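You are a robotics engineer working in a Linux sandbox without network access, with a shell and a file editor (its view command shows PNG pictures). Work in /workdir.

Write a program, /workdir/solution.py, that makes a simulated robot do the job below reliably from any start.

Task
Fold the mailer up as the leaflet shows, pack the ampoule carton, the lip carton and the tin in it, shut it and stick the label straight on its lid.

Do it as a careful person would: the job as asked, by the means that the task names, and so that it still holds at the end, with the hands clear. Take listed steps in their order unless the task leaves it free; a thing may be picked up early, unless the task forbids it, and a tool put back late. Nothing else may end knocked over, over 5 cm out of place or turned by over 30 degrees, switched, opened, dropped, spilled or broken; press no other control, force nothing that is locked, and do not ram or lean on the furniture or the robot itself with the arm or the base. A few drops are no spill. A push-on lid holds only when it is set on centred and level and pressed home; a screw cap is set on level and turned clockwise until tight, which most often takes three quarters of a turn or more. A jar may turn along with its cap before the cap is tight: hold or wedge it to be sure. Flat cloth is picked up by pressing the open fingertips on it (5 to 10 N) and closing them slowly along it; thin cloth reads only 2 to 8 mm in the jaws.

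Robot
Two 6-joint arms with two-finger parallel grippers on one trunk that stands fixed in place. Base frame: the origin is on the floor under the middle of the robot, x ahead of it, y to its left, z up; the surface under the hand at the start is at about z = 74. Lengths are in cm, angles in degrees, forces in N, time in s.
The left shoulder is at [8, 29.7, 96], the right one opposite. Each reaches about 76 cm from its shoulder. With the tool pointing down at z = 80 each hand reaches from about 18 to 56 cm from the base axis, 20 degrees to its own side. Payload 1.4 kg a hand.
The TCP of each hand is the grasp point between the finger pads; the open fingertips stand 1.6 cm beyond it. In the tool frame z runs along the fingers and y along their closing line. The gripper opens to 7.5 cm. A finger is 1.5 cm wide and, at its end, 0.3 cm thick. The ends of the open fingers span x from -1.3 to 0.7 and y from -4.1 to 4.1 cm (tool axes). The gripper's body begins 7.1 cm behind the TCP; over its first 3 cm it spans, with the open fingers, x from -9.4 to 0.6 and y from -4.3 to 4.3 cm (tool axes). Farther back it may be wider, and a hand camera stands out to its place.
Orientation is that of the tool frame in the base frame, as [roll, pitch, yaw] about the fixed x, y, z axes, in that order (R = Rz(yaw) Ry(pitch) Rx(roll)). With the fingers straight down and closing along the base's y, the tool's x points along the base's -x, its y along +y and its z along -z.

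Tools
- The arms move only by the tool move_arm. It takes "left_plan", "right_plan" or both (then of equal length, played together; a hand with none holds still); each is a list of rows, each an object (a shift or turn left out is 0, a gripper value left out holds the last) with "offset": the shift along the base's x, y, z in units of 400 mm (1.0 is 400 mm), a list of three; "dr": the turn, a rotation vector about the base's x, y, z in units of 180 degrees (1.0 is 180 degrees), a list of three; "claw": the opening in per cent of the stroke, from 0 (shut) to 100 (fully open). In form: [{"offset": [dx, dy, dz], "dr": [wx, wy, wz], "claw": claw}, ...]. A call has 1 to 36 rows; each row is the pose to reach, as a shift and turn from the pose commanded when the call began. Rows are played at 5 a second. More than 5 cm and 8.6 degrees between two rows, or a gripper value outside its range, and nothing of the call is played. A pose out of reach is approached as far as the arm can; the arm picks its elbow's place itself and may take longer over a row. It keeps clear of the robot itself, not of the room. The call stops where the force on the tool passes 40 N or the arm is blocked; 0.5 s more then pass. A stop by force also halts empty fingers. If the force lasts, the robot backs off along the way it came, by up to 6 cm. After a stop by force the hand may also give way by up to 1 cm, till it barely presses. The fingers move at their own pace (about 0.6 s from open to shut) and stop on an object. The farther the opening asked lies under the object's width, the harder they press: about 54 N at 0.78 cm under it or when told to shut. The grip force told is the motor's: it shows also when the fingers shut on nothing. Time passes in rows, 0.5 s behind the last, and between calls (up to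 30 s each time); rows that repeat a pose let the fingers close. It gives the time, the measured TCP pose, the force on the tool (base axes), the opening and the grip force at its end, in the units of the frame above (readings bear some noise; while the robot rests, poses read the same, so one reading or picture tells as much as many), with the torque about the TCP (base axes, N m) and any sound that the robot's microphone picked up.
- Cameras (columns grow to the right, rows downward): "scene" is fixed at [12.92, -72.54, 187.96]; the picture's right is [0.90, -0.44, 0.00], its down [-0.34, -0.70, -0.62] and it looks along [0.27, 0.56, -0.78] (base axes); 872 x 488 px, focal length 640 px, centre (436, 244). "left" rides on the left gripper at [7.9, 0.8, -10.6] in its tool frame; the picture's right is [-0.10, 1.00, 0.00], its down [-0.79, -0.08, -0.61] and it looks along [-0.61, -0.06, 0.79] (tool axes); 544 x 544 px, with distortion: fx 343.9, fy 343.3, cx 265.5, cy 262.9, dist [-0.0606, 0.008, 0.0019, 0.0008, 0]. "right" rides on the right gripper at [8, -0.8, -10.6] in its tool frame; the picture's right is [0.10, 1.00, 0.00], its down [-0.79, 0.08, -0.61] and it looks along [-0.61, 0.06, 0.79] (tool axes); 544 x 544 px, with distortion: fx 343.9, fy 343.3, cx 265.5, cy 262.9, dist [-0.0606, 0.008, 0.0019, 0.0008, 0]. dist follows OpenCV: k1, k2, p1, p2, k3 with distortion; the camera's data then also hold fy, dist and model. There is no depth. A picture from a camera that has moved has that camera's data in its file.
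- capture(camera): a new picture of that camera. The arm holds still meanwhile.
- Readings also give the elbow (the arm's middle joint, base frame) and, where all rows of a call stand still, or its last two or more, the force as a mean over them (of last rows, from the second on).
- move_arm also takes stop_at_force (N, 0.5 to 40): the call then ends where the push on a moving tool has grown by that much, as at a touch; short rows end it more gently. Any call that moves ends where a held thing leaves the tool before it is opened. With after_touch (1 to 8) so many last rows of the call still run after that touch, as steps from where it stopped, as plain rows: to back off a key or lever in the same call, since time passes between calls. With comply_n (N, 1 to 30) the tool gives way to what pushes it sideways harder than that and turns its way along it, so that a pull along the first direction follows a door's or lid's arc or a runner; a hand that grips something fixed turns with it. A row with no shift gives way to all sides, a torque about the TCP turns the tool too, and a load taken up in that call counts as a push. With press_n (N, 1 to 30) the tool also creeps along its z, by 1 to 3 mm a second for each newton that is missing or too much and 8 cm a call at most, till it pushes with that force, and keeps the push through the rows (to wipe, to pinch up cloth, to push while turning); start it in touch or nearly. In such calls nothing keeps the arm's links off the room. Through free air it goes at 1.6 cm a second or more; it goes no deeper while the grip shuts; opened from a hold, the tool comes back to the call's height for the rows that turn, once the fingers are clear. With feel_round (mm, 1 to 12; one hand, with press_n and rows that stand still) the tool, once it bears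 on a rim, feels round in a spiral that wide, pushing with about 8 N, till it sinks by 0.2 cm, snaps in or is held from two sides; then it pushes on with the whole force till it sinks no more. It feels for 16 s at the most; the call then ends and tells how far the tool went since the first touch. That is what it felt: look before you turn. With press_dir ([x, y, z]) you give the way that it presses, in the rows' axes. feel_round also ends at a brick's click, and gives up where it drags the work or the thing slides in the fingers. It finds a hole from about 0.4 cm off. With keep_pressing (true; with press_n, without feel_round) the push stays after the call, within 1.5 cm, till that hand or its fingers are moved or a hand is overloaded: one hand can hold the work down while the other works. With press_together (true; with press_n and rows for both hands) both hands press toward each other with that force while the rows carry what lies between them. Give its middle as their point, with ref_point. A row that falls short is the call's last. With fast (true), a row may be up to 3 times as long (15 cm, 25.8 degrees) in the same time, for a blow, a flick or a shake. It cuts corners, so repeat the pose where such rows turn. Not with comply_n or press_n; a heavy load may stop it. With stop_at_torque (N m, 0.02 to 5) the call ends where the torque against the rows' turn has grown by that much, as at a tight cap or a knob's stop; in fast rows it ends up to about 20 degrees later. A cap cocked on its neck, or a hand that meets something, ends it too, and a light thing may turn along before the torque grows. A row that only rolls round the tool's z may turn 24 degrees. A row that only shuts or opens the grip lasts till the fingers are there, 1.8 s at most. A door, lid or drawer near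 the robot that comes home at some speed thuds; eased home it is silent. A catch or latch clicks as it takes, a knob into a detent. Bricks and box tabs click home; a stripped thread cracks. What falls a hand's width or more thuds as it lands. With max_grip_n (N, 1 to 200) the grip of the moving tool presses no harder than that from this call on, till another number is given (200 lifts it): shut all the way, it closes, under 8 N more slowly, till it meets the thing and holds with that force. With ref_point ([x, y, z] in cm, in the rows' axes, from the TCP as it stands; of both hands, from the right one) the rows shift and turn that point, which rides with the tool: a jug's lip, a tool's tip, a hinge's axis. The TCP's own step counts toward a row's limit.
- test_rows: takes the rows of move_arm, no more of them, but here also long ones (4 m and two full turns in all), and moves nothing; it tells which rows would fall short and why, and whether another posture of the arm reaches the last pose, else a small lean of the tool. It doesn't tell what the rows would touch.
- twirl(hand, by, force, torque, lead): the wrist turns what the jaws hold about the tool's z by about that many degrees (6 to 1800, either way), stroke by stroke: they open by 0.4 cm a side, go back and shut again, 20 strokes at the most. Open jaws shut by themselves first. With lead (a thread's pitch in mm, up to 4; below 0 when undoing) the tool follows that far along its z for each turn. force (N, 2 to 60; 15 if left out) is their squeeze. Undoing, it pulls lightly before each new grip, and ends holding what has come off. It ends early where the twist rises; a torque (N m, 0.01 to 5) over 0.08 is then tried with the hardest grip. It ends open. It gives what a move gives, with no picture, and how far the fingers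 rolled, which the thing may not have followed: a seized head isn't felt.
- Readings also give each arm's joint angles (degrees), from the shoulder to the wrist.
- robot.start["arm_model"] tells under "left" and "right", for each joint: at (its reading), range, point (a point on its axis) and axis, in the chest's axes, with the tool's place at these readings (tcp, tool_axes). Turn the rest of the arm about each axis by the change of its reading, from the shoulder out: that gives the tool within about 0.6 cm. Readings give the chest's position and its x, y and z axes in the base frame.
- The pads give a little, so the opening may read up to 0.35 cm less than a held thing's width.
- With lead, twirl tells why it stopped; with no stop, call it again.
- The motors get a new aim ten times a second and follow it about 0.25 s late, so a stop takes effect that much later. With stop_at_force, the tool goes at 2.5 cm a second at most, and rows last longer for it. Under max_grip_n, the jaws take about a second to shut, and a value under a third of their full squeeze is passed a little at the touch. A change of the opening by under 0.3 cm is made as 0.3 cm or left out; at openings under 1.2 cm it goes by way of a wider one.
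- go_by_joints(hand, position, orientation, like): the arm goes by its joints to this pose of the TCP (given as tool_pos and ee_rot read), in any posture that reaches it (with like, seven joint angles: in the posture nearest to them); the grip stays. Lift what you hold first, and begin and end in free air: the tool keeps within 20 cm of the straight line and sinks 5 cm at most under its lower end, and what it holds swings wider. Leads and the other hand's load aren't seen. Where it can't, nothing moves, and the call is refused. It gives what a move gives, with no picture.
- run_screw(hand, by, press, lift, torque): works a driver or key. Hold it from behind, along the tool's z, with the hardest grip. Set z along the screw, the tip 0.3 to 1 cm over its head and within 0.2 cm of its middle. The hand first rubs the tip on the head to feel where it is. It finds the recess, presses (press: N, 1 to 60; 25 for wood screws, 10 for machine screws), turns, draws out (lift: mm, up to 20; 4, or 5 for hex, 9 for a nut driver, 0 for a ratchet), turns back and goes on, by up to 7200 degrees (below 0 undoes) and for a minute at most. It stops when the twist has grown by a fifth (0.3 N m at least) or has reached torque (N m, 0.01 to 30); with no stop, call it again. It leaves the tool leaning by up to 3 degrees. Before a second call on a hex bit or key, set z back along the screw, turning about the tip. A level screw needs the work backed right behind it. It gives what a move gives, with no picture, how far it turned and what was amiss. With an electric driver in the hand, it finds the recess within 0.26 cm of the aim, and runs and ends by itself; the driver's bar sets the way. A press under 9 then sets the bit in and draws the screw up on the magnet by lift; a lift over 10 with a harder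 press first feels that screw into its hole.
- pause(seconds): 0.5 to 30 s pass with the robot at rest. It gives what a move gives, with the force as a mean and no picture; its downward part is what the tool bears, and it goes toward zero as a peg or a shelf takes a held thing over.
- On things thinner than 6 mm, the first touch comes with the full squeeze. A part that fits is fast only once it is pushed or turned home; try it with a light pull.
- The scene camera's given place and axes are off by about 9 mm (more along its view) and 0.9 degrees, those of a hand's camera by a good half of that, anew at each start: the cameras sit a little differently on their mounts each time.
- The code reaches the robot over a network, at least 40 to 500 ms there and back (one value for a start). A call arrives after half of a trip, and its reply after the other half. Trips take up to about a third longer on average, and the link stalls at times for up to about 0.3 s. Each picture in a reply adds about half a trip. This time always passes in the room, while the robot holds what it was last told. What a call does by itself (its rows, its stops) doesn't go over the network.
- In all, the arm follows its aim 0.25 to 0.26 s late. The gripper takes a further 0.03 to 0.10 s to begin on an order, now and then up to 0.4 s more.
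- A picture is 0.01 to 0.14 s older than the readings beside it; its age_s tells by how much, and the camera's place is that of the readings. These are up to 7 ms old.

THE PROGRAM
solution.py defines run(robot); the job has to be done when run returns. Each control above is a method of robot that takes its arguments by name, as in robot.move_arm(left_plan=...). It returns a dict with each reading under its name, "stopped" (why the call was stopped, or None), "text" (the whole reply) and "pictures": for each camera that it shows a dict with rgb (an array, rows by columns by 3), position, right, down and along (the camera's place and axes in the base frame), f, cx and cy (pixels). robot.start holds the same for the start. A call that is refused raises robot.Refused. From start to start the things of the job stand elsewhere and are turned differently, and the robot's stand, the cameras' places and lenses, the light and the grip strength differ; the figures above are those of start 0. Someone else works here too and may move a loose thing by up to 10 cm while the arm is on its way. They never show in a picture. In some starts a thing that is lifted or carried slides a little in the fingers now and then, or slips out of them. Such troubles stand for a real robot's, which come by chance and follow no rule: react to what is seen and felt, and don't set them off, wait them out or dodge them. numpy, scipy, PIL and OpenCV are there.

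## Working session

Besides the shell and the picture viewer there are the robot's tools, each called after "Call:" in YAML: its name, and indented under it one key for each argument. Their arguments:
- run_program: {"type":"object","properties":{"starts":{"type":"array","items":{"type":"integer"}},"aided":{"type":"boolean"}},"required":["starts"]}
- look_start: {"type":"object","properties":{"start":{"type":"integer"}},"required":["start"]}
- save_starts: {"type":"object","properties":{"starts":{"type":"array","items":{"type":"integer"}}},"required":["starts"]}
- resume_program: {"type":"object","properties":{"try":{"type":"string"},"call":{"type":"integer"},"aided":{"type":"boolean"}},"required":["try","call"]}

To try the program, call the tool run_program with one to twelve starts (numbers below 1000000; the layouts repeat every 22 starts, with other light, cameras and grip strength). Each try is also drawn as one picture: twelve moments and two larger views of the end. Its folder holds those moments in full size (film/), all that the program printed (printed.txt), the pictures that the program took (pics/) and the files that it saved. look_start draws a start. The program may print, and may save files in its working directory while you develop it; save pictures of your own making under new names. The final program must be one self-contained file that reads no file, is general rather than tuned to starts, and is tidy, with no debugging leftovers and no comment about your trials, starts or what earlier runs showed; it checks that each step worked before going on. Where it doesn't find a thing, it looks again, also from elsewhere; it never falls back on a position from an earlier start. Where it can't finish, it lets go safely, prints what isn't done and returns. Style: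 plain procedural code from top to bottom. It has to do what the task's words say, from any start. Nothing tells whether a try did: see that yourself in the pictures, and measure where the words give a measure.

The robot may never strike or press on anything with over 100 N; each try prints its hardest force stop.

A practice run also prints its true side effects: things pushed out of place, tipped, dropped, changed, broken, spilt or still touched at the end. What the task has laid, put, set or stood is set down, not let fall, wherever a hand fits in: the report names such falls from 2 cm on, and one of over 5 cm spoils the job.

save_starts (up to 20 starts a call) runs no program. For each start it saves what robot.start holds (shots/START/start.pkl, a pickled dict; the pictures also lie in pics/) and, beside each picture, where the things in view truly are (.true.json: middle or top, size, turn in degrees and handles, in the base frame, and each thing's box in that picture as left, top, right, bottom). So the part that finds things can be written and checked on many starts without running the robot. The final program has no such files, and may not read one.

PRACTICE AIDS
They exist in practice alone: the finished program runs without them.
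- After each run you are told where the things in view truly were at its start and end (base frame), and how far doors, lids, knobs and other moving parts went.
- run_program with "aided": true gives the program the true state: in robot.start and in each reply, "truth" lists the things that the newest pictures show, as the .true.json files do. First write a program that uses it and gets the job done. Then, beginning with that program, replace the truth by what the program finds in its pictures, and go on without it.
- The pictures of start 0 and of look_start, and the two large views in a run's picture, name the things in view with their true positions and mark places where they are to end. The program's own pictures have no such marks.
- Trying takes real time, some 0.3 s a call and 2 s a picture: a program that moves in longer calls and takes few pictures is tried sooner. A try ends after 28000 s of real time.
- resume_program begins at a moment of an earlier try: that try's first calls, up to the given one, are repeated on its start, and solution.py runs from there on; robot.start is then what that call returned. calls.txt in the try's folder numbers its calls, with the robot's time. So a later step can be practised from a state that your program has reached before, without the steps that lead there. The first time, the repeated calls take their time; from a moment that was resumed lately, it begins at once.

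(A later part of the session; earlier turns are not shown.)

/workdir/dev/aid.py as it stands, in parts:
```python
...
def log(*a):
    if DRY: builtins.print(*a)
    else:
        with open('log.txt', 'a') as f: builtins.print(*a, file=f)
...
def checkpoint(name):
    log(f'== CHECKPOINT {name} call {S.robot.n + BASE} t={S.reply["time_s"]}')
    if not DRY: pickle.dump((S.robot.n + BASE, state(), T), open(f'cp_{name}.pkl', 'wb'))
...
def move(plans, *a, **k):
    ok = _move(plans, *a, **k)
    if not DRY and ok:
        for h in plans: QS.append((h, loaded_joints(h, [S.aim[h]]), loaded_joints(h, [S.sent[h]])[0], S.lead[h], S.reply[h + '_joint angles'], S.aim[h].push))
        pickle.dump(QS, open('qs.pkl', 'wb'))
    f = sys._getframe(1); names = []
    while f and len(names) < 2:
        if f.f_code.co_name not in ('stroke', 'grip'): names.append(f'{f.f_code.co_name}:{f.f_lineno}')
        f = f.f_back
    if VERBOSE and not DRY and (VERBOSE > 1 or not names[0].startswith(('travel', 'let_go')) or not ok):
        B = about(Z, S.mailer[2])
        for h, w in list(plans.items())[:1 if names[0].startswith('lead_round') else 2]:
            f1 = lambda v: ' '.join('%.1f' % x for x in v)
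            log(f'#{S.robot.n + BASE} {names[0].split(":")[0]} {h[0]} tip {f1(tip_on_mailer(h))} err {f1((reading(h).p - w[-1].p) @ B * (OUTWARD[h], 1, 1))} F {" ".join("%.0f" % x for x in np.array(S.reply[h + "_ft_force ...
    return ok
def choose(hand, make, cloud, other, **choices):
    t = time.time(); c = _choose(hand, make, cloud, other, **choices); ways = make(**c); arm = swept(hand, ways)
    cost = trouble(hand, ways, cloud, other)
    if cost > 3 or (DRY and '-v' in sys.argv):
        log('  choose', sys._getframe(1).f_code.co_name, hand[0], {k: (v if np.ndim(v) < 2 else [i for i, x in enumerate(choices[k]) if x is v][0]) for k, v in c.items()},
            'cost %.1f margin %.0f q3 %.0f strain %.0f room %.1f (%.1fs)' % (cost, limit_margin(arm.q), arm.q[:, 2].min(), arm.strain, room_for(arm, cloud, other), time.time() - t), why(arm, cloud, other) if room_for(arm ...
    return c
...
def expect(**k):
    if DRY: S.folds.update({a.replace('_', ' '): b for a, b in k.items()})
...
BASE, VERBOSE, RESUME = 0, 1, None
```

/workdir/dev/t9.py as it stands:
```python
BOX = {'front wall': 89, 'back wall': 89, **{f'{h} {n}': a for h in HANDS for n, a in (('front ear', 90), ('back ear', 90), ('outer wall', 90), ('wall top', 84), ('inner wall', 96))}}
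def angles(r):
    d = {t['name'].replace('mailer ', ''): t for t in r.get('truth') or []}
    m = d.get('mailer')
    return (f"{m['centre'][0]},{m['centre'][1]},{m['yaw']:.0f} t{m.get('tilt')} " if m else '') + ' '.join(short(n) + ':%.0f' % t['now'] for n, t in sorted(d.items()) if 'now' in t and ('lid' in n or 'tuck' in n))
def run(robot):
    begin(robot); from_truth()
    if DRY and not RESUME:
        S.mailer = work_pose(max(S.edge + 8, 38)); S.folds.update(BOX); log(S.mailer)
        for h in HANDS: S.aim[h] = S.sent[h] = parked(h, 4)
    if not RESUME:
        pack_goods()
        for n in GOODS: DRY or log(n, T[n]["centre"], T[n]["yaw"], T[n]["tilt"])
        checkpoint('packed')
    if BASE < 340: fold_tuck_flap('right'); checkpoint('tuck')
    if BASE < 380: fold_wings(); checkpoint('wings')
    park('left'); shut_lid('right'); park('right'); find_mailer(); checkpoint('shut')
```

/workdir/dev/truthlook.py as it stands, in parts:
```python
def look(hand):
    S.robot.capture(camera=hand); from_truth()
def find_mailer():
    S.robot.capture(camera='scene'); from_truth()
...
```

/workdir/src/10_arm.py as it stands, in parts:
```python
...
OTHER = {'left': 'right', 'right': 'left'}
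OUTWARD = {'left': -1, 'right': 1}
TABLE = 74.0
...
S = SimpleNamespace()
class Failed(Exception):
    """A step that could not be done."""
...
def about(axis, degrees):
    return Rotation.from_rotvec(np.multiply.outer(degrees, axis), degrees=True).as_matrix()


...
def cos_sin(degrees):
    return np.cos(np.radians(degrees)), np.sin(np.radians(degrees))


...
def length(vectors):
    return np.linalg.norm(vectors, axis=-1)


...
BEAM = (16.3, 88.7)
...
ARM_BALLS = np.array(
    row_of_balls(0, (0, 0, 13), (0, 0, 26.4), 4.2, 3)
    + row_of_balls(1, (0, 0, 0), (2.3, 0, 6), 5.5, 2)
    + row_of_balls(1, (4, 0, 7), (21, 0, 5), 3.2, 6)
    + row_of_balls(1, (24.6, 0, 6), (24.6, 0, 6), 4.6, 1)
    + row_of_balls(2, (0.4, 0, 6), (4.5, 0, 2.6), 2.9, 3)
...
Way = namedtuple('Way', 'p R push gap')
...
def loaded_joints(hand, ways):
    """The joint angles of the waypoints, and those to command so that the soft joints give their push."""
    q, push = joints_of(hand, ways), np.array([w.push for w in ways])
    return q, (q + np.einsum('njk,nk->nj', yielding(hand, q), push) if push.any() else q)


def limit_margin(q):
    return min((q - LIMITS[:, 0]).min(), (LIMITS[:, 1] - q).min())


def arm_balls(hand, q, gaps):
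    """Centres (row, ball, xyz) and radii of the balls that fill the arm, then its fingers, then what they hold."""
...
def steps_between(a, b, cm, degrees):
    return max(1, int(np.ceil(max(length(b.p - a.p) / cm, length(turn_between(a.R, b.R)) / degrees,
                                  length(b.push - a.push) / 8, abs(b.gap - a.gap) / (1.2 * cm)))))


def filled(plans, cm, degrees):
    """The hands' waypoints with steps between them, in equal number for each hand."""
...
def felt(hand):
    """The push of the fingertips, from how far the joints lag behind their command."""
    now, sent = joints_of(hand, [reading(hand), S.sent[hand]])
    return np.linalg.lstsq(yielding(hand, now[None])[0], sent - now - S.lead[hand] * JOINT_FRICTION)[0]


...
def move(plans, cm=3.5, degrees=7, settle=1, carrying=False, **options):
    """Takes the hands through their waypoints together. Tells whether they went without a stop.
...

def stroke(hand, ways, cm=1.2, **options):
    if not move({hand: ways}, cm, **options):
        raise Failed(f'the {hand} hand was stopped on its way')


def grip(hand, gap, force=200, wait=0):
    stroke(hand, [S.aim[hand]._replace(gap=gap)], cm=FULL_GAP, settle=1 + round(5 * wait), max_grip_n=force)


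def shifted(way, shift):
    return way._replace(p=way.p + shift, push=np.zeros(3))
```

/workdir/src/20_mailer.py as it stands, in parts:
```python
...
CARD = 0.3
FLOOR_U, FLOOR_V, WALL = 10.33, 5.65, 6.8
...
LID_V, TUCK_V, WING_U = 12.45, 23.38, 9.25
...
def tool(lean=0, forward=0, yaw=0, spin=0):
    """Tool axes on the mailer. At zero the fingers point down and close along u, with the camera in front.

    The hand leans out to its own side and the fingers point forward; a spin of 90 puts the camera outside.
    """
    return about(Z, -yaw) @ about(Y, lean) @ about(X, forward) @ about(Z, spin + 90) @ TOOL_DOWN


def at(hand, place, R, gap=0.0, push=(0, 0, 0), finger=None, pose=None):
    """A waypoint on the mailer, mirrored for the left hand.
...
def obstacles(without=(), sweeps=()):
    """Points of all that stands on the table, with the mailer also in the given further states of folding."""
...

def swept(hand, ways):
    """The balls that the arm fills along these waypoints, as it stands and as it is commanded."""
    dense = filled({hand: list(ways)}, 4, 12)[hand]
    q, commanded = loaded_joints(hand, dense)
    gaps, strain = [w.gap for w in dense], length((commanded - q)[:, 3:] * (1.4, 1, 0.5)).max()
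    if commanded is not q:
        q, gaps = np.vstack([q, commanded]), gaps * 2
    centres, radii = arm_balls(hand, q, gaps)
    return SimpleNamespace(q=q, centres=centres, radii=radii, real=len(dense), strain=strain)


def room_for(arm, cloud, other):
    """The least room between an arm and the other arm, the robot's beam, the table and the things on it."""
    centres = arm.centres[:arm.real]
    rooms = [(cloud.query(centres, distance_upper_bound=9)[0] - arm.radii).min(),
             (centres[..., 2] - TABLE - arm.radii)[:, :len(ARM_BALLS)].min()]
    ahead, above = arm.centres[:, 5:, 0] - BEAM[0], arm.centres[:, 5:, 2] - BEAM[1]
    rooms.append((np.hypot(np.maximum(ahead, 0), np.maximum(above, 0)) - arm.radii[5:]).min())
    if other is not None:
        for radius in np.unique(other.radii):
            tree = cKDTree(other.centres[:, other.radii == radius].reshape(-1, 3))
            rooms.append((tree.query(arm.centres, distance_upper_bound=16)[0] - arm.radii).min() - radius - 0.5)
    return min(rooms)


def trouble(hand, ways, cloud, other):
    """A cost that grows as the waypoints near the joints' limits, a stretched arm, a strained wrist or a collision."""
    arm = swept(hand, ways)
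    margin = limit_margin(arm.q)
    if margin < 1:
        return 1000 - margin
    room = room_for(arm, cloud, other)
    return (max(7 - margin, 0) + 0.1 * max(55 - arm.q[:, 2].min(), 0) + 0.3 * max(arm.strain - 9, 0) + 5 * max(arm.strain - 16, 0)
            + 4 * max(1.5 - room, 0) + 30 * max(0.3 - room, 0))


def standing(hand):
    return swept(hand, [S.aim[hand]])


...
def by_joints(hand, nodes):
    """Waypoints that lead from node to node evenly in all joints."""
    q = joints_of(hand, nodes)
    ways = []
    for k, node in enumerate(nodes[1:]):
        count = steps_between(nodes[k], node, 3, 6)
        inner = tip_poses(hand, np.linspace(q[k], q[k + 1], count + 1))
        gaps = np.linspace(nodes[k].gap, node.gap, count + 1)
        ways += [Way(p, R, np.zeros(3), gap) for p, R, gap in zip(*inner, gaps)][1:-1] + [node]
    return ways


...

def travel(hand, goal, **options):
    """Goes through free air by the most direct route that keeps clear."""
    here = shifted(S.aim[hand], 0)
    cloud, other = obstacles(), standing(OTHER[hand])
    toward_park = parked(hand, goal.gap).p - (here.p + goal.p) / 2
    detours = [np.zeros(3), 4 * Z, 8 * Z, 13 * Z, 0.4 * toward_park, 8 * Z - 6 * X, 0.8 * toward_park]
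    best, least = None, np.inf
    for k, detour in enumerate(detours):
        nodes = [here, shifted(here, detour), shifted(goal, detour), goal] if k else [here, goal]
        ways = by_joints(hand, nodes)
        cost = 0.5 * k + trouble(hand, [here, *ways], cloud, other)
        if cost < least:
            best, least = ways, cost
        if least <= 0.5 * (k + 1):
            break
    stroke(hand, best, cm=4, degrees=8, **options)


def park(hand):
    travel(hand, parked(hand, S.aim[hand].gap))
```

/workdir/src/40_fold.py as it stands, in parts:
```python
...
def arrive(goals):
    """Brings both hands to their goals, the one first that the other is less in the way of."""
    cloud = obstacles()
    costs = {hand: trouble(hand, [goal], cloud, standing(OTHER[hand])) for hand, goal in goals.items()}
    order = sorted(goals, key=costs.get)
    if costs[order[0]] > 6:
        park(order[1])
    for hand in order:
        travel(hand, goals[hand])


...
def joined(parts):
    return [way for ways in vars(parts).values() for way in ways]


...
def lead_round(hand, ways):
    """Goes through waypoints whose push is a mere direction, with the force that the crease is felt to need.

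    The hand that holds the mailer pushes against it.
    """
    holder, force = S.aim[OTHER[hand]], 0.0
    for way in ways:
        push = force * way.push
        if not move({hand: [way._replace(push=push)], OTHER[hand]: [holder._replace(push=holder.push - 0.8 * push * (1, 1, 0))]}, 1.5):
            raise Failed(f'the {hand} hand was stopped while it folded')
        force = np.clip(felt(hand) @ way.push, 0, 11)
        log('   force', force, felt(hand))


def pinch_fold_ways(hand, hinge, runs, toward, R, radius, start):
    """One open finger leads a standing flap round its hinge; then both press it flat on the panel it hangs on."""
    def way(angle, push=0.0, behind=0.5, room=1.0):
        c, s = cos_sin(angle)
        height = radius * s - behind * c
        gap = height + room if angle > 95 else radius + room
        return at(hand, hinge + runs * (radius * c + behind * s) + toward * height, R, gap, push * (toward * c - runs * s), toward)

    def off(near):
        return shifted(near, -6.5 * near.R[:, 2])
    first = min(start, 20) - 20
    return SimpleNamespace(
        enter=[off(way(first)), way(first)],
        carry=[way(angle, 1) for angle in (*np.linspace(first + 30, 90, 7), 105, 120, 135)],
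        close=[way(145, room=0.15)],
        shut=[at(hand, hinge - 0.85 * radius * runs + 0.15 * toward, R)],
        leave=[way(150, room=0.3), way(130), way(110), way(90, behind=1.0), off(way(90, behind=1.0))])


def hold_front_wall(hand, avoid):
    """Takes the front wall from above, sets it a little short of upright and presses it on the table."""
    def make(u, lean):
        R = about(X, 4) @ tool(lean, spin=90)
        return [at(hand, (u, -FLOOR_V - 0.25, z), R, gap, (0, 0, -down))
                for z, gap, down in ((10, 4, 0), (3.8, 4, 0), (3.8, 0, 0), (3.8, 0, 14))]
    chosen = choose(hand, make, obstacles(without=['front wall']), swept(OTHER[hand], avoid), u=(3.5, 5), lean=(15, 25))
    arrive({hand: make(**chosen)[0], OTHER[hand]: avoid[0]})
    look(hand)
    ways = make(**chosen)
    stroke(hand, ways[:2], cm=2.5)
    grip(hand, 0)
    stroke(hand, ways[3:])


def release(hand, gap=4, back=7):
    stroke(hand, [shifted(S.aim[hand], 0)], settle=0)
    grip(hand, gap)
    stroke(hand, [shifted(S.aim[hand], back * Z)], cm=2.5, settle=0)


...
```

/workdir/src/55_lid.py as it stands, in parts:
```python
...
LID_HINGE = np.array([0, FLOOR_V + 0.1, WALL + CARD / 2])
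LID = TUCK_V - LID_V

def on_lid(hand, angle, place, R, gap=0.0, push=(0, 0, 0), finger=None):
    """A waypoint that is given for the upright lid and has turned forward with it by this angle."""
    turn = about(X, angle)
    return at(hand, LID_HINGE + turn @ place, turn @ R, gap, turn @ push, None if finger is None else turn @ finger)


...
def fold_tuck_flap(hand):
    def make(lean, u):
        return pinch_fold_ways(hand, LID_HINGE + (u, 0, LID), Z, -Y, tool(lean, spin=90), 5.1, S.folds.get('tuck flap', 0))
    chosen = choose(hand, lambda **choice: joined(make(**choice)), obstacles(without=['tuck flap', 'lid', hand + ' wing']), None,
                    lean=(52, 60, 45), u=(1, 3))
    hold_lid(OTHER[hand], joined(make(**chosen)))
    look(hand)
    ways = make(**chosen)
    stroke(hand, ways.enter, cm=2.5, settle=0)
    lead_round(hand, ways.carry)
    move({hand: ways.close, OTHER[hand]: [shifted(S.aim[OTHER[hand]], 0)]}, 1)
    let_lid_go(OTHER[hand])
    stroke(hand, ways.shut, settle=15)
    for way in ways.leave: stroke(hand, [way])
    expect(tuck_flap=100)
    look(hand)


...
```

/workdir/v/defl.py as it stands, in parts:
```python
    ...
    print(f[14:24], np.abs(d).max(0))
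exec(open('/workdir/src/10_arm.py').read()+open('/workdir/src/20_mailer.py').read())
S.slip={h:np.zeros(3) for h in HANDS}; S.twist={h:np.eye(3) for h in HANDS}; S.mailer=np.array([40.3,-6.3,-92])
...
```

```bash
cd /workdir && python3 - <<'EOF'
p='src/40_fold.py'; s=open(p).read()
a=s.index('def pinch_fold_ways'); b=s.index('def hold_front_wall')
s=s[:a]+'''def pinch_fold_ways(hand, hinge, runs, toward, R, radius, start, flat=True):
    """One open finger leads a standing flap round its hinge; both may then press it flat on the panel it hangs on."""
    def way(angle, push=0.0, behind=0.5, room=1.0):
        c, s = cos_sin(angle)
        height = radius * s - behind * c
        gap = height + room if angle > 95 else radius + room
        return at(hand, hinge + runs * (radius * c + behind * s) + toward * height, R, gap, push * (toward * c - runs * s), toward)

    def off(near):
        return shifted(near, -6.5 * near.R[:, 2])
    first = min(start, 20) - 20
    parts = SimpleNamespace(enter=[off(way(first)), way(first)], carry=[way(angle, 1) for angle in (*np.linspace(first + 30, 90, 7), 105, 120)])
    if flat:
        parts.carry.append(way(135, 1))
        parts.close = [way(145, room=0.15)]
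        parts.shut = [at(hand, hinge - 0.85 * radius * runs + 0.15 * toward, R)]
        parts.leave = [way(150, room=0.3), way(130), way(110), way(90, behind=1.0), off(way(90, behind=1.0))]
    else:
        parts.leave = [way(100), way(80), way(55, behind=1.0), off(way(55, behind=1.0))]
    return parts


def pinch_fold(hand, ways, pressed=0.0):
    holder = S.aim[OTHER[hand]]
    stroke(hand, ways.enter, cm=2.5, settle=0)
    lead_round(hand, ways.carry)
    if pressed:
        together({hand: ways.close, OTHER[hand]: [holder]})
        stroke(hand, ways.shut, settle=round(5 * pressed), max_grip_n=20)
    together({hand: ways.leave, OTHER[hand]: [holder] * len(ways.leave)}, max_grip_n=200)


'''+s[b:]
s=s.replace('''        if not move({hand: [way._replace(push=push)], OTHER[hand]: [holder._replace(push=holder.push - 0.8 * push * (1, 1, 0))]}, 1.5):
            raise Failed(f'the {hand} hand was stopped while it folded')
''','''        together({hand: [way._replace(push=push)], OTHER[hand]: [holder._replace(push=holder.push - 0.8 * push * (1, 1, 0))]}, 1.5)
''')
s=s.replace("        log('   force', force, felt(hand))\n","")
a=s.index("    ways = make(**chosen)\n    stroke(hand, ways.enter, cm=2.5, settle=0)\n    lead_round")
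s=s[:a]+'''    pinch_fold(hand, make(**chosen), pressed=1.0)
    look(hand)
    release(OTHER[hand])
'''
s=s.replace('''    def make(u, lean):
        R = about(X, 4) @ tool(lean, spin=90)
        return [at(hand, (u, -FLOOR_V - 0.25, z), R, gap, (0, 0, -down))
                for z, gap, down in ((10, 4, 0), (3.8, 4, 0), (3.8, 0, 0), (3.8, 0, 14))]''','''    def make(u, lean):
        R = about(X, 4) @ tool(lean, spin=90)
        return [at(hand, (u, -FLOOR_V - 0.25, z), R, gap, (0, 0, -down))
                for z, gap, down in ((10, 4, 0), (7, 4, 0), (4.3, 3, 0), (4.3, 0, 0), (4.3, 0, 14))]''')
s=s.replace('''    stroke(hand, ways[:2], cm=2.5)
    grip(hand, 0)
    stroke(hand, ways[3:])''','''    stroke(hand, ways[:3], cm=2.5)
    grip(hand, 0)
    stroke(hand, ways[4:])''')
s=s.replace("def release(hand, gap=4, back=7)","def release(hand, gap=3, back=7)")
open(p,'w').write(s)

p='src/10_arm.py'; s=open(p).read()
s=s.replace('''def stroke(hand, ways, cm=1.2, **options):
    if not move({hand: ways}, cm, **options):
        raise Failed(f'the {hand} hand was stopped on its way')
''','''def together(plans, cm=1.2, **options):
    if not move(plans, cm, **options):
        raise Failed('a hand was stopped on its way')


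def stroke(hand, ways, cm=1.2, **options):
    together({hand: ways}, cm, **options)
''')
open(p,'w').write(s)
p='dev/aid.py'; s=open(p).read()
s=s.replace("not in ('stroke', 'grip')","not in ('stroke', 'grip', 'together')").replace("startswith('lead_round')","startswith(('lead_round', 'pinch_fold'))")
open(p,'w').write(s)

p='src/55_lid.py'; s=open(p).read()
a=s.index('def on_lid');
s=s[:a]+'''def on_lid(hand, angle, place, R, gap=0.0, down=0.0, finger=None):
    """A waypoint that is given for the upright lid and has turned forward with it by this angle."""
    turn = about(X, angle)
    return at(hand, LID_HINGE + turn @ place, turn @ R, gap, (0, 0, -down), None if finger is None else turn @ finger)


def hold_lid(hand, avoid):
    """Takes the upright lid from the side, across its flat wing."""
    def make(lean, s):
        R = tool(lean, spin=90)
        return [on_lid(hand, 0, (7.2, 0, s) - back * R[:, 2], R, gap) for back, gap in ((9.5, 4.5), (0, 4.5), (0, 0))]
    chosen = choose(hand, make, obstacles(without=['lid', hand + ' wing']), swept(OTHER[hand], avoid), lean=(62, 55, 68), s=(6, 5))
    arrive({hand: make(**chosen)[0], OTHER[hand]: avoid[0]})
    look(hand)
    stroke(hand, make(**chosen)[:2], cm=2.5)
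    grip(hand, 0)


def let_lid_go(hand):
    grip(hand, 3.5)
    stroke(hand, [shifted(S.aim[hand], -9.5 * S.aim[hand].R[:, 2])], cm=2.5, settle=0)


def tuck_flap_ways(hand):
    """The tuck flap is creased only so far that it still springs against the front wall, which keeps the lid shut."""
    def make(lean, u):
        return pinch_fold_ways(hand, LID_HINGE + (u, 0, LID), Z, -Y, tool(lean, spin=90), 5.1, S.folds.get('tuck flap', 0), flat=False)
    chosen = choose(hand, lambda **choice: joined(make(**choice)), obstacles(without=['tuck flap', 'lid', hand + ' wing']), None,
                    lean=(52, 60, 45), u=(1, 3))
    return lambda: make(**chosen)


def wing_ways(hand):
    def make(lean, s):
        return pinch_fold_ways(hand, LID_HINGE + (WING_U + 0.2, 0, s), X, -Y, tool(lean, spin=90), 3.8, S.folds.get(hand + ' wing', 0))
    chosen = choose(hand, lambda **choice: joined(make(**choice)), obstacles(without=[hand + ' wing', 'lid']), None,
                    lean=(55, 48, 62), s=(4.8, 4.2))
    return lambda: make(**chosen)


def fold_standing(hand, make, pressed):
    travel(hand, make().enter[0])
    look(hand)
    pinch_fold(hand, make(), pressed)
    look(hand)


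def fold_lid_flaps():
    tuck = tuck_flap_ways('right')
    hold_lid('left', joined(tuck()))
    fold_standing('right', tuck, 0)
    expect(tuck_flap=63)
    fold_standing('right', wing_ways('right'), 0.8)
    expect(right_wing=95)
    let_lid_go('left')
    wing = wing_ways('left')
    hold_front_wall('right', joined(wing()))
    fold_standing('left', wing, 0.8)
    expect(left_wing=95)


def shutting_ways(hand, lean, u):
    """The open fingers sit over the lid's front corner and carry it down; one then presses the lid home."""
    def astride(angle, up=0.0, behind=0.0, force=0.0):
        R = about(X, 0.25 * angle - angle) @ tool(np.interp(angle, (0, 60), (lean, 15)), spin=90)
        gap = 3.9 / abs(R[1, 1])
        down = 1.3 + gap * abs(R[2, 1]) - 0.5 * abs(R[2, 0])
        return on_lid(hand, angle, (u, CARD / 2 + behind, LID - down + up), R, gap + behind, force, Y)

    def on_top(angle, force, up=0.0):
        return on_lid(hand, angle, (u, CARD / 2 + 0.2 + up, 5.9), about(X, 3 - angle) @ tool(15, spin=90), 7.4, force, Y)
    return SimpleNamespace(
        enter=[astride(0, 6, 1.5), astride(0, 3.5, 1.5), astride(0, 2, 1.5, 3), astride(0, 0.6, 1.5, 4), astride(0, 0.2, 0, 4)],
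        carry=[astride(angle, force=4 + angle / 30) for angle in (5, 15, 25, 35, 45, 52, 58, 63, 68)],
        press=[on_top(69, 8), on_top(76, 9), on_top(83, 9), on_top(90, 10), on_top(90, 16)],
        leave=[on_top(90, 6), on_top(90, 0), on_top(90, 0, 1.5), on_top(90, 0, 8)])


def shut_lid(hand):
    chosen = choose(hand, lambda **choice: joined(shutting_ways(hand, **choice)),
                    obstacles(without=['lid', 'tuck flap', 'left wing', 'right wing', 'front wall']), None, lean=(35, 25, 45), u=(2, 4))
    travel(hand, shutting_ways(hand, **chosen).enter[0])
    look(hand)
    ways = shutting_ways(hand, **chosen)
    for way in ways.enter: stroke(hand, [way])
    release(OTHER[hand])
    park(OTHER[hand])
    for way in ways.carry + ways.press + ways.leave: stroke(hand, [way])
    expect(lid=90, tuck_flap=90)
    look(hand)
'''
open(p,'w').write(s)
p='dev/t9.py'; s=open(p).read()
a=s.index("    if BASE < 340")
s=s[:a]+'''    if BASE < 340: fold_lid_flaps(); checkpoint('flaps')
    shut_lid('left'); park('left'); find_mailer(); checkpoint('shut')
'''
open(p,'w').write(s)
EOF
dev/mk dev/t9.py -r runs/053_start1/cp_packed.pkl -d 1 -v
```

```text
--- start 1
  choose tuck_flap_ways r {'lean': 52, 'u': 1} cost 0.0 margin 11 q3 59 strain 2 room 14.9 (0.0s) 
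  choose hold_lid l {'lean': 62, 's': 5} cost 0.2 margin 28 q3 102 strain 0 room 1.5 (0.0s) 
  choose wing_ways r {'lean': 62, 's': 4.8} cost 8.8 margin 2 q3 73 strain 2 room 0.4 (0.0s) cloud 0.4 ball 49 row 14/21 at [ 9.  5. 18.] table 8.1 beam 21.2
  choose wing_ways l {'lean': 62, 's': 4.8} cost 4.2 margin 26 q3 88 strain 2 room 0.4 (0.0s) cloud 0.4 ball 42 row 14/21 at [-9.  5. 18.] table 8.1 beam 21.8
  choose hold_front_wall r {'u': 3.5, 'lean': 15} cost 3.3 margin 46 q3 121 strain 3 room 0.7 (0.0s) cloud 0.7 ball 16 row 2/6 at [-0.  1. 21.] table 12.4 beam 8.4 arm 7.2
  choose shut_lid l {'lean': 35, 'u': 2} cost 0.1 margin 24 q3 54 strain 4 room 4.6 (0.0s) 
  TRAVEL left shut_lid room -0.0 margin 24 cloud 0.3 ball 36 row 3/7 at [-9.  4. 19.] table 11.2 beam 22.4 arm 0.5
  TRAVEL right park room -2.2 margin 9 cloud 3.0 ball 25 row 0/21 at [ 5.  1. 21.] table 19.4 beam 11.9 arm -1.7
dry ok 134.6 s 93 calls 11 looks
```

```bash
cd /workdir && python3 - <<'EOF'
p='src/55_lid.py'; s=open(p).read()
s=s.replace("tool(lean, spin=90), 3.8, S.folds","tool(lean, spin=90), 3.1, S.folds").replace("lean=(55, 48, 62), s=(4.8, 4.2))","lean=(56, 60, 53), s=(4.8, 4.2))")
s=s.replace("    hold_front_wall('right', joined(wing()))","    hold_front_wall('right', joined(wing()) + shutting_ways('left', 35, 4).enter)")
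s=s.replace("lean=(35, 25, 45), u=(2, 4))","lean=(35, 25, 45), u=(4, 2))")
open(p,'w').write(s)
p='src/40_fold.py'; s=open(p).read()
s=s.replace("hinge - 0.85 * radius * runs","hinge - 0.75 * radius * runs")
s=s.replace("u=(3.5, 5), lean=(15, 25))","u=(3.5, 5, 6.2), lean=(15, 25, 35))")
s=s.replace("""        return [at(hand, (u, -FLOOR_V - 0.25, z), R, gap, (0, 0, -down))
                for z, gap, down in ((10, 4, 0), (7, 4, 0), (4.3, 3, 0), (4.3, 0, 0), (4.3, 0, 14))]""","""        return [at(hand, (u, -FLOOR_V - 0.25, z), R, gap, (0, 0, -down))
                for z, gap, down in ((10, 4, 0), (7, 4, 0), (4.5, 3, 0), (4.5, 0, 0), (4.5, 0, 14))]""")
open(p,'w').write(s)
EOF
dev/mk dev/t9.py -r runs/053_start1/cp_packed.pkl -d 1 -v
```

```text
--- start 1
  choose tuck_flap_ways r {'lean': 52, 'u': 1} cost 0.0 margin 11 q3 59 strain 2 room 14.9 (0.0s) 
  choose hold_lid l {'lean': 62, 's': 5} cost 0.2 margin 28 q3 102 strain 0 room 1.5 (0.0s) 
  choose wing_ways r {'lean': 60, 's': 4.8} cost 2.2 margin 6 q3 78 strain 2 room 1.1 (0.0s) 
  choose wing_ways l {'lean': 60, 's': 4.8} cost 1.5 margin 29 q3 90 strain 2 room 1.1 (0.0s) 
  choose hold_front_wall r {'u': 3.5, 'lean': 25} cost 2.7 margin 40 q3 127 strain 6 room 0.8 (0.0s) cloud 0.8 ball 16 row 2/6 at [ 4.  1. 21.] table 10.5 beam 7.8 arm 2.5
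  TRAVEL right arrive room 0.3 margin 9 cloud 0.3 ball 36 row 5/11 at [ 9.  1. 15.] table 11.9 beam 11.2 arm 17.2
  choose shut_lid l {'lean': 35, 'u': 4} cost 0.0 margin 25 q3 59 strain 4 room 4.6 (0.0s) 
dry ok 132.0 s 93 calls 11 looks
```

Call:
resume_program:
  try: "053_start1"
  call: 316
  aided: true

```text
start 1: the program crashed; ended at 614 s after 71 calls; force stops 0; side effects: gift flap is still touched; picture: runs/057_start1/film.png
truly, at the start (base frame, cm): mailer middle [40.7, -3.7, 74.1], turned -99.0 degrees; ampoule carton middle [54.5, 28.5, 75.2], turned -88.0 degrees; mailer inside top [41.1, -3.8, 74.3], turned -99.0 degrees; lip carton middle [36.5, 28.5, 75.2], turned -88.0 degrees; tin middle [43.8, 28.5, 75.2], turned -90.0 degrees; label middle [47.0, -42.6, 81.5], turned -90.0 degrees; label feeder middle [51.3, -42.6, 77.7], turned -90.0 degrees; mailer right inner wall middle [37.5, -24.7, 74.1], turned to 0.0 degrees (shut 90.0, open 0.0); mailer right wall top middle [38.1, -21.0, 74.1], turned to 0.0 degrees (shut 90.0, open 0.0); goods tray middle [47.0, 28.5, 74.6], turned -90.0 degrees; mailer right outer wall middle [38.7, -17.3, 74.1], turned to -0.0 degrees (shut 90.0, open 0.0); mailer right front ear middle [30.0, -14.8, 74.1], turned to -0.0 degrees (shut 90.0, open 0.0); mailer right back ear middle [47.6, -17.4, 74.1], turned to 0.0 degrees (shut 90.0, open 0.0); mailer left inner wall middle [43.9, 17.2, 74.1], turned to 0.0 degrees (shut 90.0, open 0.0); mailer left front ear middle [33.8, 10.0, 74.1], turned to -0.0 degrees (shut 90.0, open 0.0); mailer left wall top middle [43.4, 13.6, 74.1], turned to 0.0 degrees (shut 90.0, open 0.0)
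truly, at the end (base frame, cm): mailer middle [37.0, -0.5, 74.1], turned -97.0 degrees; ampoule carton middle [38.1, -0.6, 75.1], turned 176.0 degrees; mailer inside top [37.4, -0.5, 74.3], turned -97.0 degrees; lip carton middle [38.0, -0.4, 76.7], turned -6.0 degrees; tin middle [37.8, -0.7, 78.3], turned -10.0 degrees; label middle [47.0, -42.6, 81.5], turned -90.0 degrees; mailer front wall middle [31.4, 0.2, 77.5], turned to 89.3 degrees (shut 90.0, open 0.0); mailer tuck flap middle [38.8, -0.7, 90.4], turned to 112.1 degrees (shut 90.0, open 0.0); mailer right front ear middle [32.7, -10.0, 77.4], turned to 89.5 degrees (shut 90.0, open 0.0); mailer lid middle [42.0, -1.1, 86.4], turned to 4.9 degrees (shut 90.0, open 0.0); mailer right inner wall middle [35.9, -10.0, 77.7], turned to 97.4 degrees (shut 90.0, open 0.0); mailer right wall top middle [35.8, -10.4, 81.0], turned to 81.9 degrees (shut 90.0, open 0.0); mailer right outer wall middle [35.8, -10.7, 77.6], turned to 89.6 degrees (shut 90.0, open 0.0); mailer left lid wing middle [43.2, 10.6, 86.4], turned to 4.4 degrees (shut 90.0, open 0.0); mailer right lid wing middle [38.5, -9.8, 86.2], turned to 92.7 degrees (shut 90.0, open 0.0); mailer back wall middle [42.6, -1.1, 77.6], turned to 90.7 degrees (shut 90.0, open 0.0)
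truly, parts that move: mailer right inner wall turns from 90 (shut) to 0 (open) degrees: 0 at the start, 0 to 98 on the way, 97.4 at the end; mailer right wall top turns from 90 (shut) to 0 (open) degrees: 0 at the start, 0 to 81.9 on the way, 81.9 at the end; mailer right outer wall turns from 90 (shut) to 0 (open) degrees: -0 at the start, -0 to 89.7 on the way, 89.6 at the end; mailer right front ear turns from 90 (shut) to 0 (open) degrees: -0 at the start, -0 to 89.5 on the way, 89.5 at the end; mailer right back ear turns from 90 (shut) to 0 (open) degrees: 0 at the start, 0 to 0 on the way, 0 at the end; mailer left inner wall turns from 90 (shut) to 0 (open) degrees: 0 at the start, 0 to 98.4 on the way, 98.4 at the end; mailer left front ear turns from 90 (shut) to 0 (open) degrees: -0 at the start, -0 to 89.5 on the way, 89.5 at the end; mailer left wall top turns from 90 (shut) to 0 (open) degrees: 0 at the start, 0 to 81 on the way, 81 at the end
Traceback (most recent call last):
  File "solution.py", line 1200, in run
    shut_lid('left'); park('left'); find_mailer(); checkpoint('shut')
    ~~~~~~~~^^^^^^^^
  File "solution.py", line 1059, in shut_lid
    release(OTHER[hand])
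    ~~~~~~~^^^^^^^^^^^^^
  File "solution.py", line 786, in release
    stroke(hand, [shifted(S.aim[hand], back * Z)], cm=2.5, settle=0)
    ~~~~~~^^^^^^^^^^^^^^^^^^^^^^^^^^^^^^^^^^^^^^^^^^^^^^^^^^^^^^^^^^
  File "solution.py", line 1136, in stroke
    return _stroke(hand, ways, *a, **k)
  File "solution.py", line 274, in stroke
    together({hand: ways}, cm, **options)
    ~~~~~~~~^^^^^^^^^^^^^^^^^^^^^^^^^^^^^
  File "solution.py", line 270, in together
    raise Failed('a hand was stopped on its way')
<run_path>.Failed: a hand was stopped on its way
```

```bash
cd /workdir && dev/lg - | grep -v lead_round | cut -c1-130
```

```text
runs/057_start1
#319 cap l 38.0,-7.1,-91 t0 llW:-0 l:-2 rlW:0 tf:-0
#320 hold_lid l tip 7.4 5.7 12.0 err 0.2 -0.0 0.0 F 1 -1 1 g4.66 | 38.0,-7.1,-91 t0 llW:-0 l:-2 rlW:0 tf:-0
#321 hold_lid l tip 7.4 5.8 11.9 err 0.2 0.0 -0.0 F 1 0 3 g0.22 | 37.9,-7.2,-91 t0 llW:0 l:-1 rlW:0 tf:-0
#323 cap r 37.9,-7.2,-91 t0 llW:0 l:-1 rlW:0 tf:-0
#324 pinch_fold r tip 1.0 11.1 22.5 err -0.0 0.1 0.0 F 0 9 2 g6.14 | 37.9,-7.2,-91 t0 llW:0 l:-1 rlW:0 tf:-0
#334 pinch_fold r tip 6.3 5.2 25.7 err 0.2 0.0 0.1 F -1 -9 -4 g5.96 | 37.9,-7.3,-91 t0 llW:2 l:-1 rlW:0 tf:62
#335 cap r 37.9,-7.3,-91 t0 llW:2 l:-1 rlW:0 tf:62
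#337 cap r 38.0,-7.3,-91 t0 llW:2 l:-1 rlW:0 tf:62
#338 pinch_fold r tip 12.2 9.5 11.7 err 0.0 0.1 -0.1 F 4 8 -2 g4.16 | 38.0,-7.3,-91 t0 llW:2 l:-1 rlW:0 tf:62
#349 pinch_fold r tip 7.6 4.9 11.7 err 0.4 0.1 -0.0 F 3 2 0 g2.38 | 38.0,-7.4,-91 t0 llW:1 l:-1 rlW:131 tf:62
#350 pinch_fold r tip 7.5 5.5 11.5 err 0.4 -0.1 -0.2 F 1 -5 1 g0.46 | 37.9,-7.3,-91 t0 llW:2 l:-1 rlW:172 tf:62
#351 pinch_fold r tip 15.9 4.7 14.9 err -0.2 0.0 -0.1 F -4 -6 1 g4.08 | 38.0,-7.3,-91 t0 llW:1 l:-1 rlW:93 tf:62
#352 cap r 38.0,-7.3,-91 t0 llW:1 l:-1 rlW:93 tf:62
#353 let_lid_go l tip 7.5 6.1 12.0 err 0.1 0.4 0.0 F -1 -0 2 g3.52 | 38.0,-7.3,-91 t0 llW:1 l:-1 rlW:93 tf:62
#354 let_lid_go l tip 15.6 5.8 16.3 err -0.1 0.0 -0.1 F -1 -1 -5 g3.52 | 38.0,-7.3,-91 t0 llW:1 l:-1 rlW:93 tf:62
  choose hold_front_wall r {'u': 3.5, 'lean': 25} cost 3.2 margin 40 q3 127 strain 6 room 0.7 (0.0s) cloud 0.7 ball 16 row 2/6 at 
  TRAVEL right arrive room 0.3 margin 9 cloud 0.3 ball 36 row 5/11 at [ 9.  1. 15.] table 11.9 beam 11.4 arm 17.4
#357 cap r 37.5,-0.6,-97 t0 llW:-1 l:-3 rlW:93
#358 hold_front_wall r tip 3.5 -6.2 4.3 err -0.0 -0.3 -0.2 F -0 0 2 g2.98 | 37.5,-0.6,-98 t0 llW:-1 rlW:93
#359 hold_front_wall r tip 3.5 -6.3 4.2 err 0.0 -0.4 -0.3 F -0 -1 2 g0.22 | 37.4,-0.6,-98 t0 llW:-2 rlW:93
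#360 hold_front_wall r tip 3.8 -6.4 4.0 err 0.3 -0.5 -0.5 F -0 -1 17 g0.22 | 37.4,-0.6,-98 t0 llW:-2 rlW:93
  TRAVEL left fold_standing room 0.1 margin 12 cloud 0.1 ball 37 row 0/3 at [-13.   6.  16.] table 11.9 beam 27.6 arm 14.5
#362 cap l 37.4,-0.6,-98 t0 llW:-1 l:-1 rlW:93
#363 pinch_fold l tip 12.2 9.5 11.7 err -0.0 0.1 -0.0 F 4 9 -1 g4.12 | 37.4,-0.6,-98 t0 llW:0 rlW:93
#374 pinch_fold l tip 7.7 5.9 11.9 err 0.5 1.2 0.2 F 4 8 -2 g2.36 | 37.3,-0.6,-98 t3 llW:18 l:8
#375 pinch_fold l tip 7.5 6.3 11.5 err 0.4 0.7 -0.2 F 1 -4 -0 g0.0 | 37.3,-0.6,-98 t2 llW:11 l:4
#376 pinch_fold l tip 16.0 4.9 14.9 err -0.1 0.2 -0.1 F -3 -4 -0 g4.1 | 37.0,-0.5,-97 t1 llW:4 l:1 rlW:93
#377 cap l 37.0,-0.5,-97 t1 llW:4 l:1 rlW:93
== CHECKPOINT flaps call 377 t=601.7
#379 cap l 37.0,-0.5,-97 t1 llW:4 l:1 rlW:93 tf:61
#380 shut_lid l tip 4.0 4.8 22.5 err -0.0 0.1 -0.3 F -2 6 2 g5.4 | 37.0,-0.5,-97 t1 llW:4 l:1 rlW:93 tf:61
#381 shut_lid l tip 3.9 4.7 20.2 err -0.1 0.0 -0.1 F -1 5 2 g5.4 | 37.0,-0.5,-97 t1 llW:4 l:1 rlW:93 tf:61
#382 shut_lid l tip 4.0 4.3 18.3 err -0.0 -0.4 -0.6 F 0 0 4 g5.4 | 37.0,-0.5,-97 t0 llW:4 l:3 rlW:93 tf:86
#383 shut_lid l tip 4.2 4.1 16.7 err 0.2 -0.6 -0.8 F 1 -5 4 g5.4 | 37.0,-0.5,-97 t0 llW:4 l:6 rlW:93 tf:108
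#384 shut_lid l tip 4.0 3.3 16.5 err 0.0 -0.7 -0.6 F -1 4 4 g3.92 | 37.0,-0.5,-97 t0 llW:4 l:5 rlW:93 tf:112
#385 release r tip 3.6 -5.9 4.3 err 0.1 -0.5 -0.2 F 1 -1 -3 g0.22 | 37.0,-0.5,-97 t0 llW:4 l:5 rlW:93 tf:112
#386 release r tip 2.9 -5.2 4.7 err -0.6 0.2 0.2 F -0 -0 -1 g3.02 | 37.0,-0.5,-97 t0 llW:4 l:5 rlW:93 tf:112
   TEXT  ['right hand out of reach, approached as far as the arm can: row 1 (row 1: the arm would meet the other arm; short by 2.0
#387 release r tip 2.9 -5.2 4.9 err -0.6 0.2 -6.6 F -1 1 -2 g3.02 | 37.0,-0.5,-97 t0 llW:4 l:5 rlW:93 tf:112
  File "solution.py", line 1136, in stroke
    return _stroke(hand, ways, *a, **k)
  File "solution.py", line 274, in stroke
    together({hand: ways}, cm, **options)
    ~~~~~~~~^^^^^^^^^^^^^^^^^^^^^^^^^^^^^
  File "solution.py", line 270, in together
    raise Failed('a hand was stopped on its way')
<run_path>.Failed: a hand was stopped on its way
```

```bash
cd /workdir && dev/lg - lead_round | cut -c1-130 | sed -n '11,32p'
```

```text
#339 lead_round r tip 12.7 8.2 11.7 err 0.1 0.5 -0.0 F 1 6 -1 g4.14 | 37.9,-7.3,-91 t0 llW:2 l:-1 rlW:9 tf:62
#340 lead_round r tip 12.5 7.5 11.7 err 0.0 0.5 -0.0 F 2 6 -1 g4.14 | 37.9,-7.3,-92 t0 llW:2 l:-0 rlW:14 tf:62
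#341 lead_round r tip 12.3 7.0 11.8 err 0.0 0.7 0.0 F 4 7 -0 g4.12 | 37.8,-7.3,-92 t0 llW:3 l:-0 rlW:18 tf:62
#342 lead_round r tip 12.1 6.4 11.8 err 0.3 0.7 0.1 F 4 5 -1 g4.12 | 37.8,-7.3,-93 t0 llW:3 l:-0 rlW:24 tf:62
#343 lead_round r tip 11.7 6.1 11.8 err 0.4 0.8 0.1 F 7 6 -1 g4.12 | 37.8,-7.3,-93 t0 llW:3 l:-0 rlW:32 tf:62
#344 lead_round r tip 10.7 5.3 11.8 err 0.0 0.4 0.1 F 5 5 -1 g4.14 | 37.7,-7.3,-93 t0 llW:3 l:-0 rlW:60 tf:62
#345 lead_round r tip 10.1 5.6 11.9 err 0.1 0.9 0.2 F 5 4 -2 g4.14 | 37.7,-7.3,-93 t0 llW:3 l:-0 rlW:71 tf:62
#346 lead_round r tip 9.2 5.6 12.1 err 0.1 0.9 0.4 F 5 2 -1 g4.16 | 37.8,-7.4,-92 t0 llW:3 l:-1 rlW:97 tf:62
#347 lead_round r tip 8.1 5.3 11.9 err -0.2 0.5 0.1 F 2 -2 -2 g3.86 | 37.9,-7.5,-91 t0 llW:2 l:-1 rlW:123 tf:62
#348 lead_round r tip 7.8 5.5 11.9 err 0.2 0.5 0.1 F 4 1 -2 g3.56 | 37.9,-7.5,-91 t0 llW:2 l:-1 rlW:132 tf:62
#364 lead_round l tip 12.6 8.2 11.7 err 0.0 0.3 -0.1 F -0 6 -0 g4.12 | 37.4,-0.6,-98 t1 llW:4 rlW:93
#365 lead_round l tip 12.5 7.5 11.7 err 0.0 0.4 -0.0 F 2 6 -0 g4.12 | 37.4,-0.6,-98 t2 llW:7 rlW:93
#366 lead_round l tip 12.3 6.6 11.7 err 0.1 0.2 -0.1 F 3 6 0 g4.1 | 37.4,-0.6,-98 t2 llW:11 rlW:93
#367 lead_round l tip 12.0 6.3 11.8 err 0.1 0.5 0.0 F 3 4 -1 g4.1 | 37.3,-0.6,-98 t3 llW:13 rlW:93
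#368 lead_round l tip 11.4 6.1 12.0 err 0.1 0.9 0.3 F 4 6 -0 g4.1 | 37.3,-0.6,-98 t3 llW:14 rlW:93
#369 lead_round l tip 10.8 6.1 12.2 err 0.1 1.2 0.4 F 4 7 -1 g4.1 | 37.3,-0.6,-98 t3 llW:14 rlW:93
#370 lead_round l tip 9.9 6.2 12.3 err -0.0 1.5 0.6 F 3 5 -0 g4.1 | 37.3,-0.6,-98 t4 llW:15 rlW:93
#371 lead_round l tip 9.4 6.4 12.3 err 0.2 1.7 0.5 F 4 4 1 g4.1 | 37.3,-0.6,-98 t4 llW:16 rlW:93
#372 lead_round l tip 8.7 6.6 12.2 err 0.3 1.8 0.5 F 4 5 -2 g4.08 | 37.3,-0.6,-98 t3 llW:17 l:8 rlW:93
#373 lead_round l tip 8.2 6.4 12.1 err 0.6 1.4 0.3 F 3 1 0 g3.58 | 37.3,-0.6,-98 t4 llW:17 l:8 rlW:93
  File "solution.py", line 1136, in stroke
    return _stroke(hand, ways, *a, **k)
```

```bash
cd /workdir && python3 - <<'EOF'
p='src/20_mailer.py'; s=open(p).read()
a=s.index('def swept('); b=s.index('def standing(')
s=s[:a]+'''def swept(hand, ways):
    """The balls that the arm fills along these waypoints, as it stands and as it is commanded."""
    dense = filled({hand: list(ways)}, 3, 10)[hand]
    q, commanded = loaded_joints(hand, dense)
    gaps, strain = [w.gap for w in dense], length((commanded - q)[:, 3:] * (1.4, 1, 0.5)).max()
    if commanded is not q:
        q, gaps = np.vstack([q, commanded]), gaps * 2
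    centres, radii = arm_balls(hand, q, gaps)
    trees = {radius: cKDTree(centres[:, radii == radius].reshape(-1, 3)) for radius in np.unique(radii)}
    return SimpleNamespace(q=q, centres=centres, radii=radii, real=len(dense), strain=strain, trees=trees)


def room_for(arm, cloud, other):
    """For each step, the least room between an arm and the other arm, the robot's beam, the table and the things on it."""
    centres = arm.centres[:arm.real]
    rooms = [(cloud.query(centres, distance_upper_bound=9)[0] - arm.radii).min(1),
             (centres[..., 2] - TABLE - arm.radii)[:, :len(ARM_BALLS)].min(1)]
    ahead, above = arm.centres[:, 5:, 0] - BEAM[0], arm.centres[:, 5:, 2] - BEAM[1]
    rooms.append((np.hypot(np.maximum(ahead, 0), np.maximum(above, 0)) - arm.radii[5:]).min(1))
    for radius, tree in other.trees.items() if other else ():
        rooms.append((tree.query(arm.centres, distance_upper_bound=radius + 10)[0] - arm.radii).min(1) - radius - 1)
    return np.concatenate(rooms).reshape(-1, arm.real).min(0)


def trouble(hand, ways, cloud, other):
    """A cost that grows as the waypoints near the joints' limits, a stretched arm, a strained wrist or a collision."""
    arm = swept(hand, ways)
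    margin = limit_margin(arm.q)
    if margin < 1:
        return 1000 - margin
    room = room_for(arm, cloud, other).min()
    return (max(7 - margin, 0) + 0.1 * max(55 - arm.q[:, 2].min(), 0) + 0.3 * max(arm.strain - 9, 0) + 5 * max(arm.strain - 16, 0)
            + 4 * max(1.5 - room, 0) + 30 * max(0.3 - room, 0))


'''+s[b:]
a=s.index('def travel('); b=s.index('def park(')
s=s[:a]+'''def travel(hand, goal, **options):
    """Goes through free air by the most direct route that keeps clear."""
    here = shifted(S.aim[hand], 0)
    cloud, other, out = obstacles(), standing(OTHER[hand]), -OUTWARD[hand] * Y
    detours = [0 * Z, 5 * Z, 5 * out + 2 * Z, 3 * Z - 6 * X, 11 * Z, 7 * out + 3 * Z - 8 * X, 9 * Z - 7 * X, 12 * out + 6 * Z - 4 * X]
    best, least = None, np.inf
    for first, last in sorted(product(detours, detours), key=lambda pair: length(np.array(pair)).sum()):
        cost = 0.15 * (length(first) + length(last))
        if cost >= least:
            break
        ways = by_joints(hand, [here, shifted(here, first), shifted(goal, last), goal])
        arm = swept(hand, [here, *ways])
        if limit_margin(arm.q) > -2:
            room = room_for(arm, cloud, other)
            cost += (np.maximum(3 - room, 0) ** 2).sum() + 30 * max(0.5 - room.min(), 0) + max(3 - limit_margin(arm.q), 0)
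            if cost < least:
                best, least = ways, cost
    if best is None:
        raise Failed(f'the {hand} hand finds no way to its work')
    stroke(hand, best, cm=4, degrees=8, **options)


'''+s[b:]
s=s.replace('''    for k, node in enumerate(nodes[1:]):
        count = steps_between(nodes[k], node, 3, 6)
''','''    for k, node in enumerate(nodes[1:]):
        if 0 in (k, len(nodes) - 2 - k) and length(node.p - nodes[k].p) == 0:
            continue
        count = steps_between(nodes[k], node, 3, 6)
''')
open(p,'w').write(s)
p='dev/aid.py'; s=open(p).read()
s=s.replace("room_for(arm, cloud, other), time","room_for(arm, cloud, other).min(), time").replace("if room_for(arm, cloud, other) < 1","if room_for(arm, cloud, other).min() < 1").replace("standing(OTHER[hand]))\n        if room < 0.5","standing(OTHER[hand])).min()\n        if room < 1")
open(p,'w').write(s)

p='src/55_lid.py'; s=open(p).read()
s=s.replace("tool(lean, spin=90), 3.1, S.folds","tool(lean, spin=90), 3.7, S.folds").replace("lean=(56, 60, 53), s=(4.8, 4.2))","lean=(60, 56, 64), s=(5.2, 4.6))")
a=s.index('def fold_standing'); b=s.index('def shutting_ways')
s=s[:a]+'''def fold_standing(hand, make, pressed):
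    """Gives back the waypoints that let the flap go."""
    travel(hand, make().enter[0])
    look(hand)
    ways = make()
    pinch_fold(hand, ways, pressed)
    return ways.leave


def fold_lid_flaps():
    """The right hand keeps hold of its wing, so as to steady the lid."""
    tuck = tuck_flap_ways('right')
    hold_lid('left', joined(tuck()))
    stroke('right', fold_standing('right', tuck, 0))
    expect(tuck_flap=63)
    look('right')
    leave = fold_standing('right', wing_ways('right'), 0.4)
    expect(right_wing=172)
    let_lid_go('left')
    stroke('left', fold_standing('left', wing_ways('left'), 0.8), max_grip_n=200)
    expect(left_wing=95)
    look('left')
    return leave


'''+s[b:]
s=s.replace("def shut_lid(hand):","def shut_lid(hand, leave):")
s=s.replace('''    for way in ways.enter: stroke(hand, [way])
    release(OTHER[hand])
    park(OTHER[hand])
    for way in ways.carry''','''    for way in ways.enter[:3]: stroke(hand, [way])
    stroke(OTHER[hand], leave, max_grip_n=200)
    expect(right_wing=100)
    for way in ways.enter[3:] + ways.carry''')
s=s.replace("'right wing', 'front wall']), None, lean=(35, 25, 45), u=(4, 2))","'right wing', 'front wall']), None, lean=(35, 25, 45), u=(2, 4))")
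open(p,'w').write(s)
p='src/40_fold.py'; s=open(p).read()
s=s.replace('''    if pressed:
        together({hand: ways.close, OTHER[hand]: [holder]})
        stroke(hand, ways.shut, settle=round(5 * pressed), max_grip_n=20)
    together({hand: ways.leave, OTHER[hand]: [holder] * len(ways.leave)}, max_grip_n=200)
''','''    together({hand: ways.close, OTHER[hand]: [holder]})
    if pressed:
        stroke(hand, ways.shut, settle=round(5 * pressed), max_grip_n=40)
''')
s=s.replace("        parts.leave = [way(100), way(80), way(55","        parts.close = [way(100)]\n        parts.leave = [way(80), way(55")
s=s.replace("    pinch_fold(hand, make(**chosen), pressed=1.0)\n","    ways = make(**chosen)\n    pinch_fold(hand, ways, pressed=1.0)\n    stroke(hand, ways.leave, max_grip_n=200)\n")
open(p,'w').write(s)
p='dev/t9.py'; s=open(p).read()
a=s.index("    if BASE < 340")
s=s[:a]+'''    if BASE < 340: S.leave = [tuple(w) for w in fold_lid_flaps()]; checkpoint('flaps')
    shut_lid('left', [Way(*w) for w in S.leave]); park('left'); park('right'); find_mailer(); checkpoint('shut')
'''
open(p,'w').write(s)
EOF
time dev/mk dev/t9.py -r runs/053_start1/cp_packed.pkl -d 1 -v
```

```text
--- start 1
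  choose tuck_flap_ways r {'lean': 52, 'u': 1} cost 0.0 margin 11 q3 59 strain 2 room 14.9 (0.0s) 
  choose hold_lid l {'lean': 62, 's': 5} cost 0.2 margin 28 q3 102 strain 0 room 1.5 (0.0s) 
  choose wing_ways r {'lean': 60, 's': 5.2} cost 5.4 margin 5 q3 74 strain 2 room 0.6 (0.0s) cloud 0.6 ball 49 row 16/23 at [ 9.  3. 20.] table 9.1 beam 21.3
  choose wing_ways l {'lean': 64, 's': 5.2} cost 1.5 margin 24 q3 88 strain 2 room 1.1 (0.0s) 
  choose shut_lid l {'lean': 35, 'u': 2} cost 0.1 margin 24 q3 54 strain 4 room 4.6 (0.0s) 
dry ok 121.8 s 84 calls 9 looks
real	0m0.975s
user	0m1.024s
sys	0m0.063s
```

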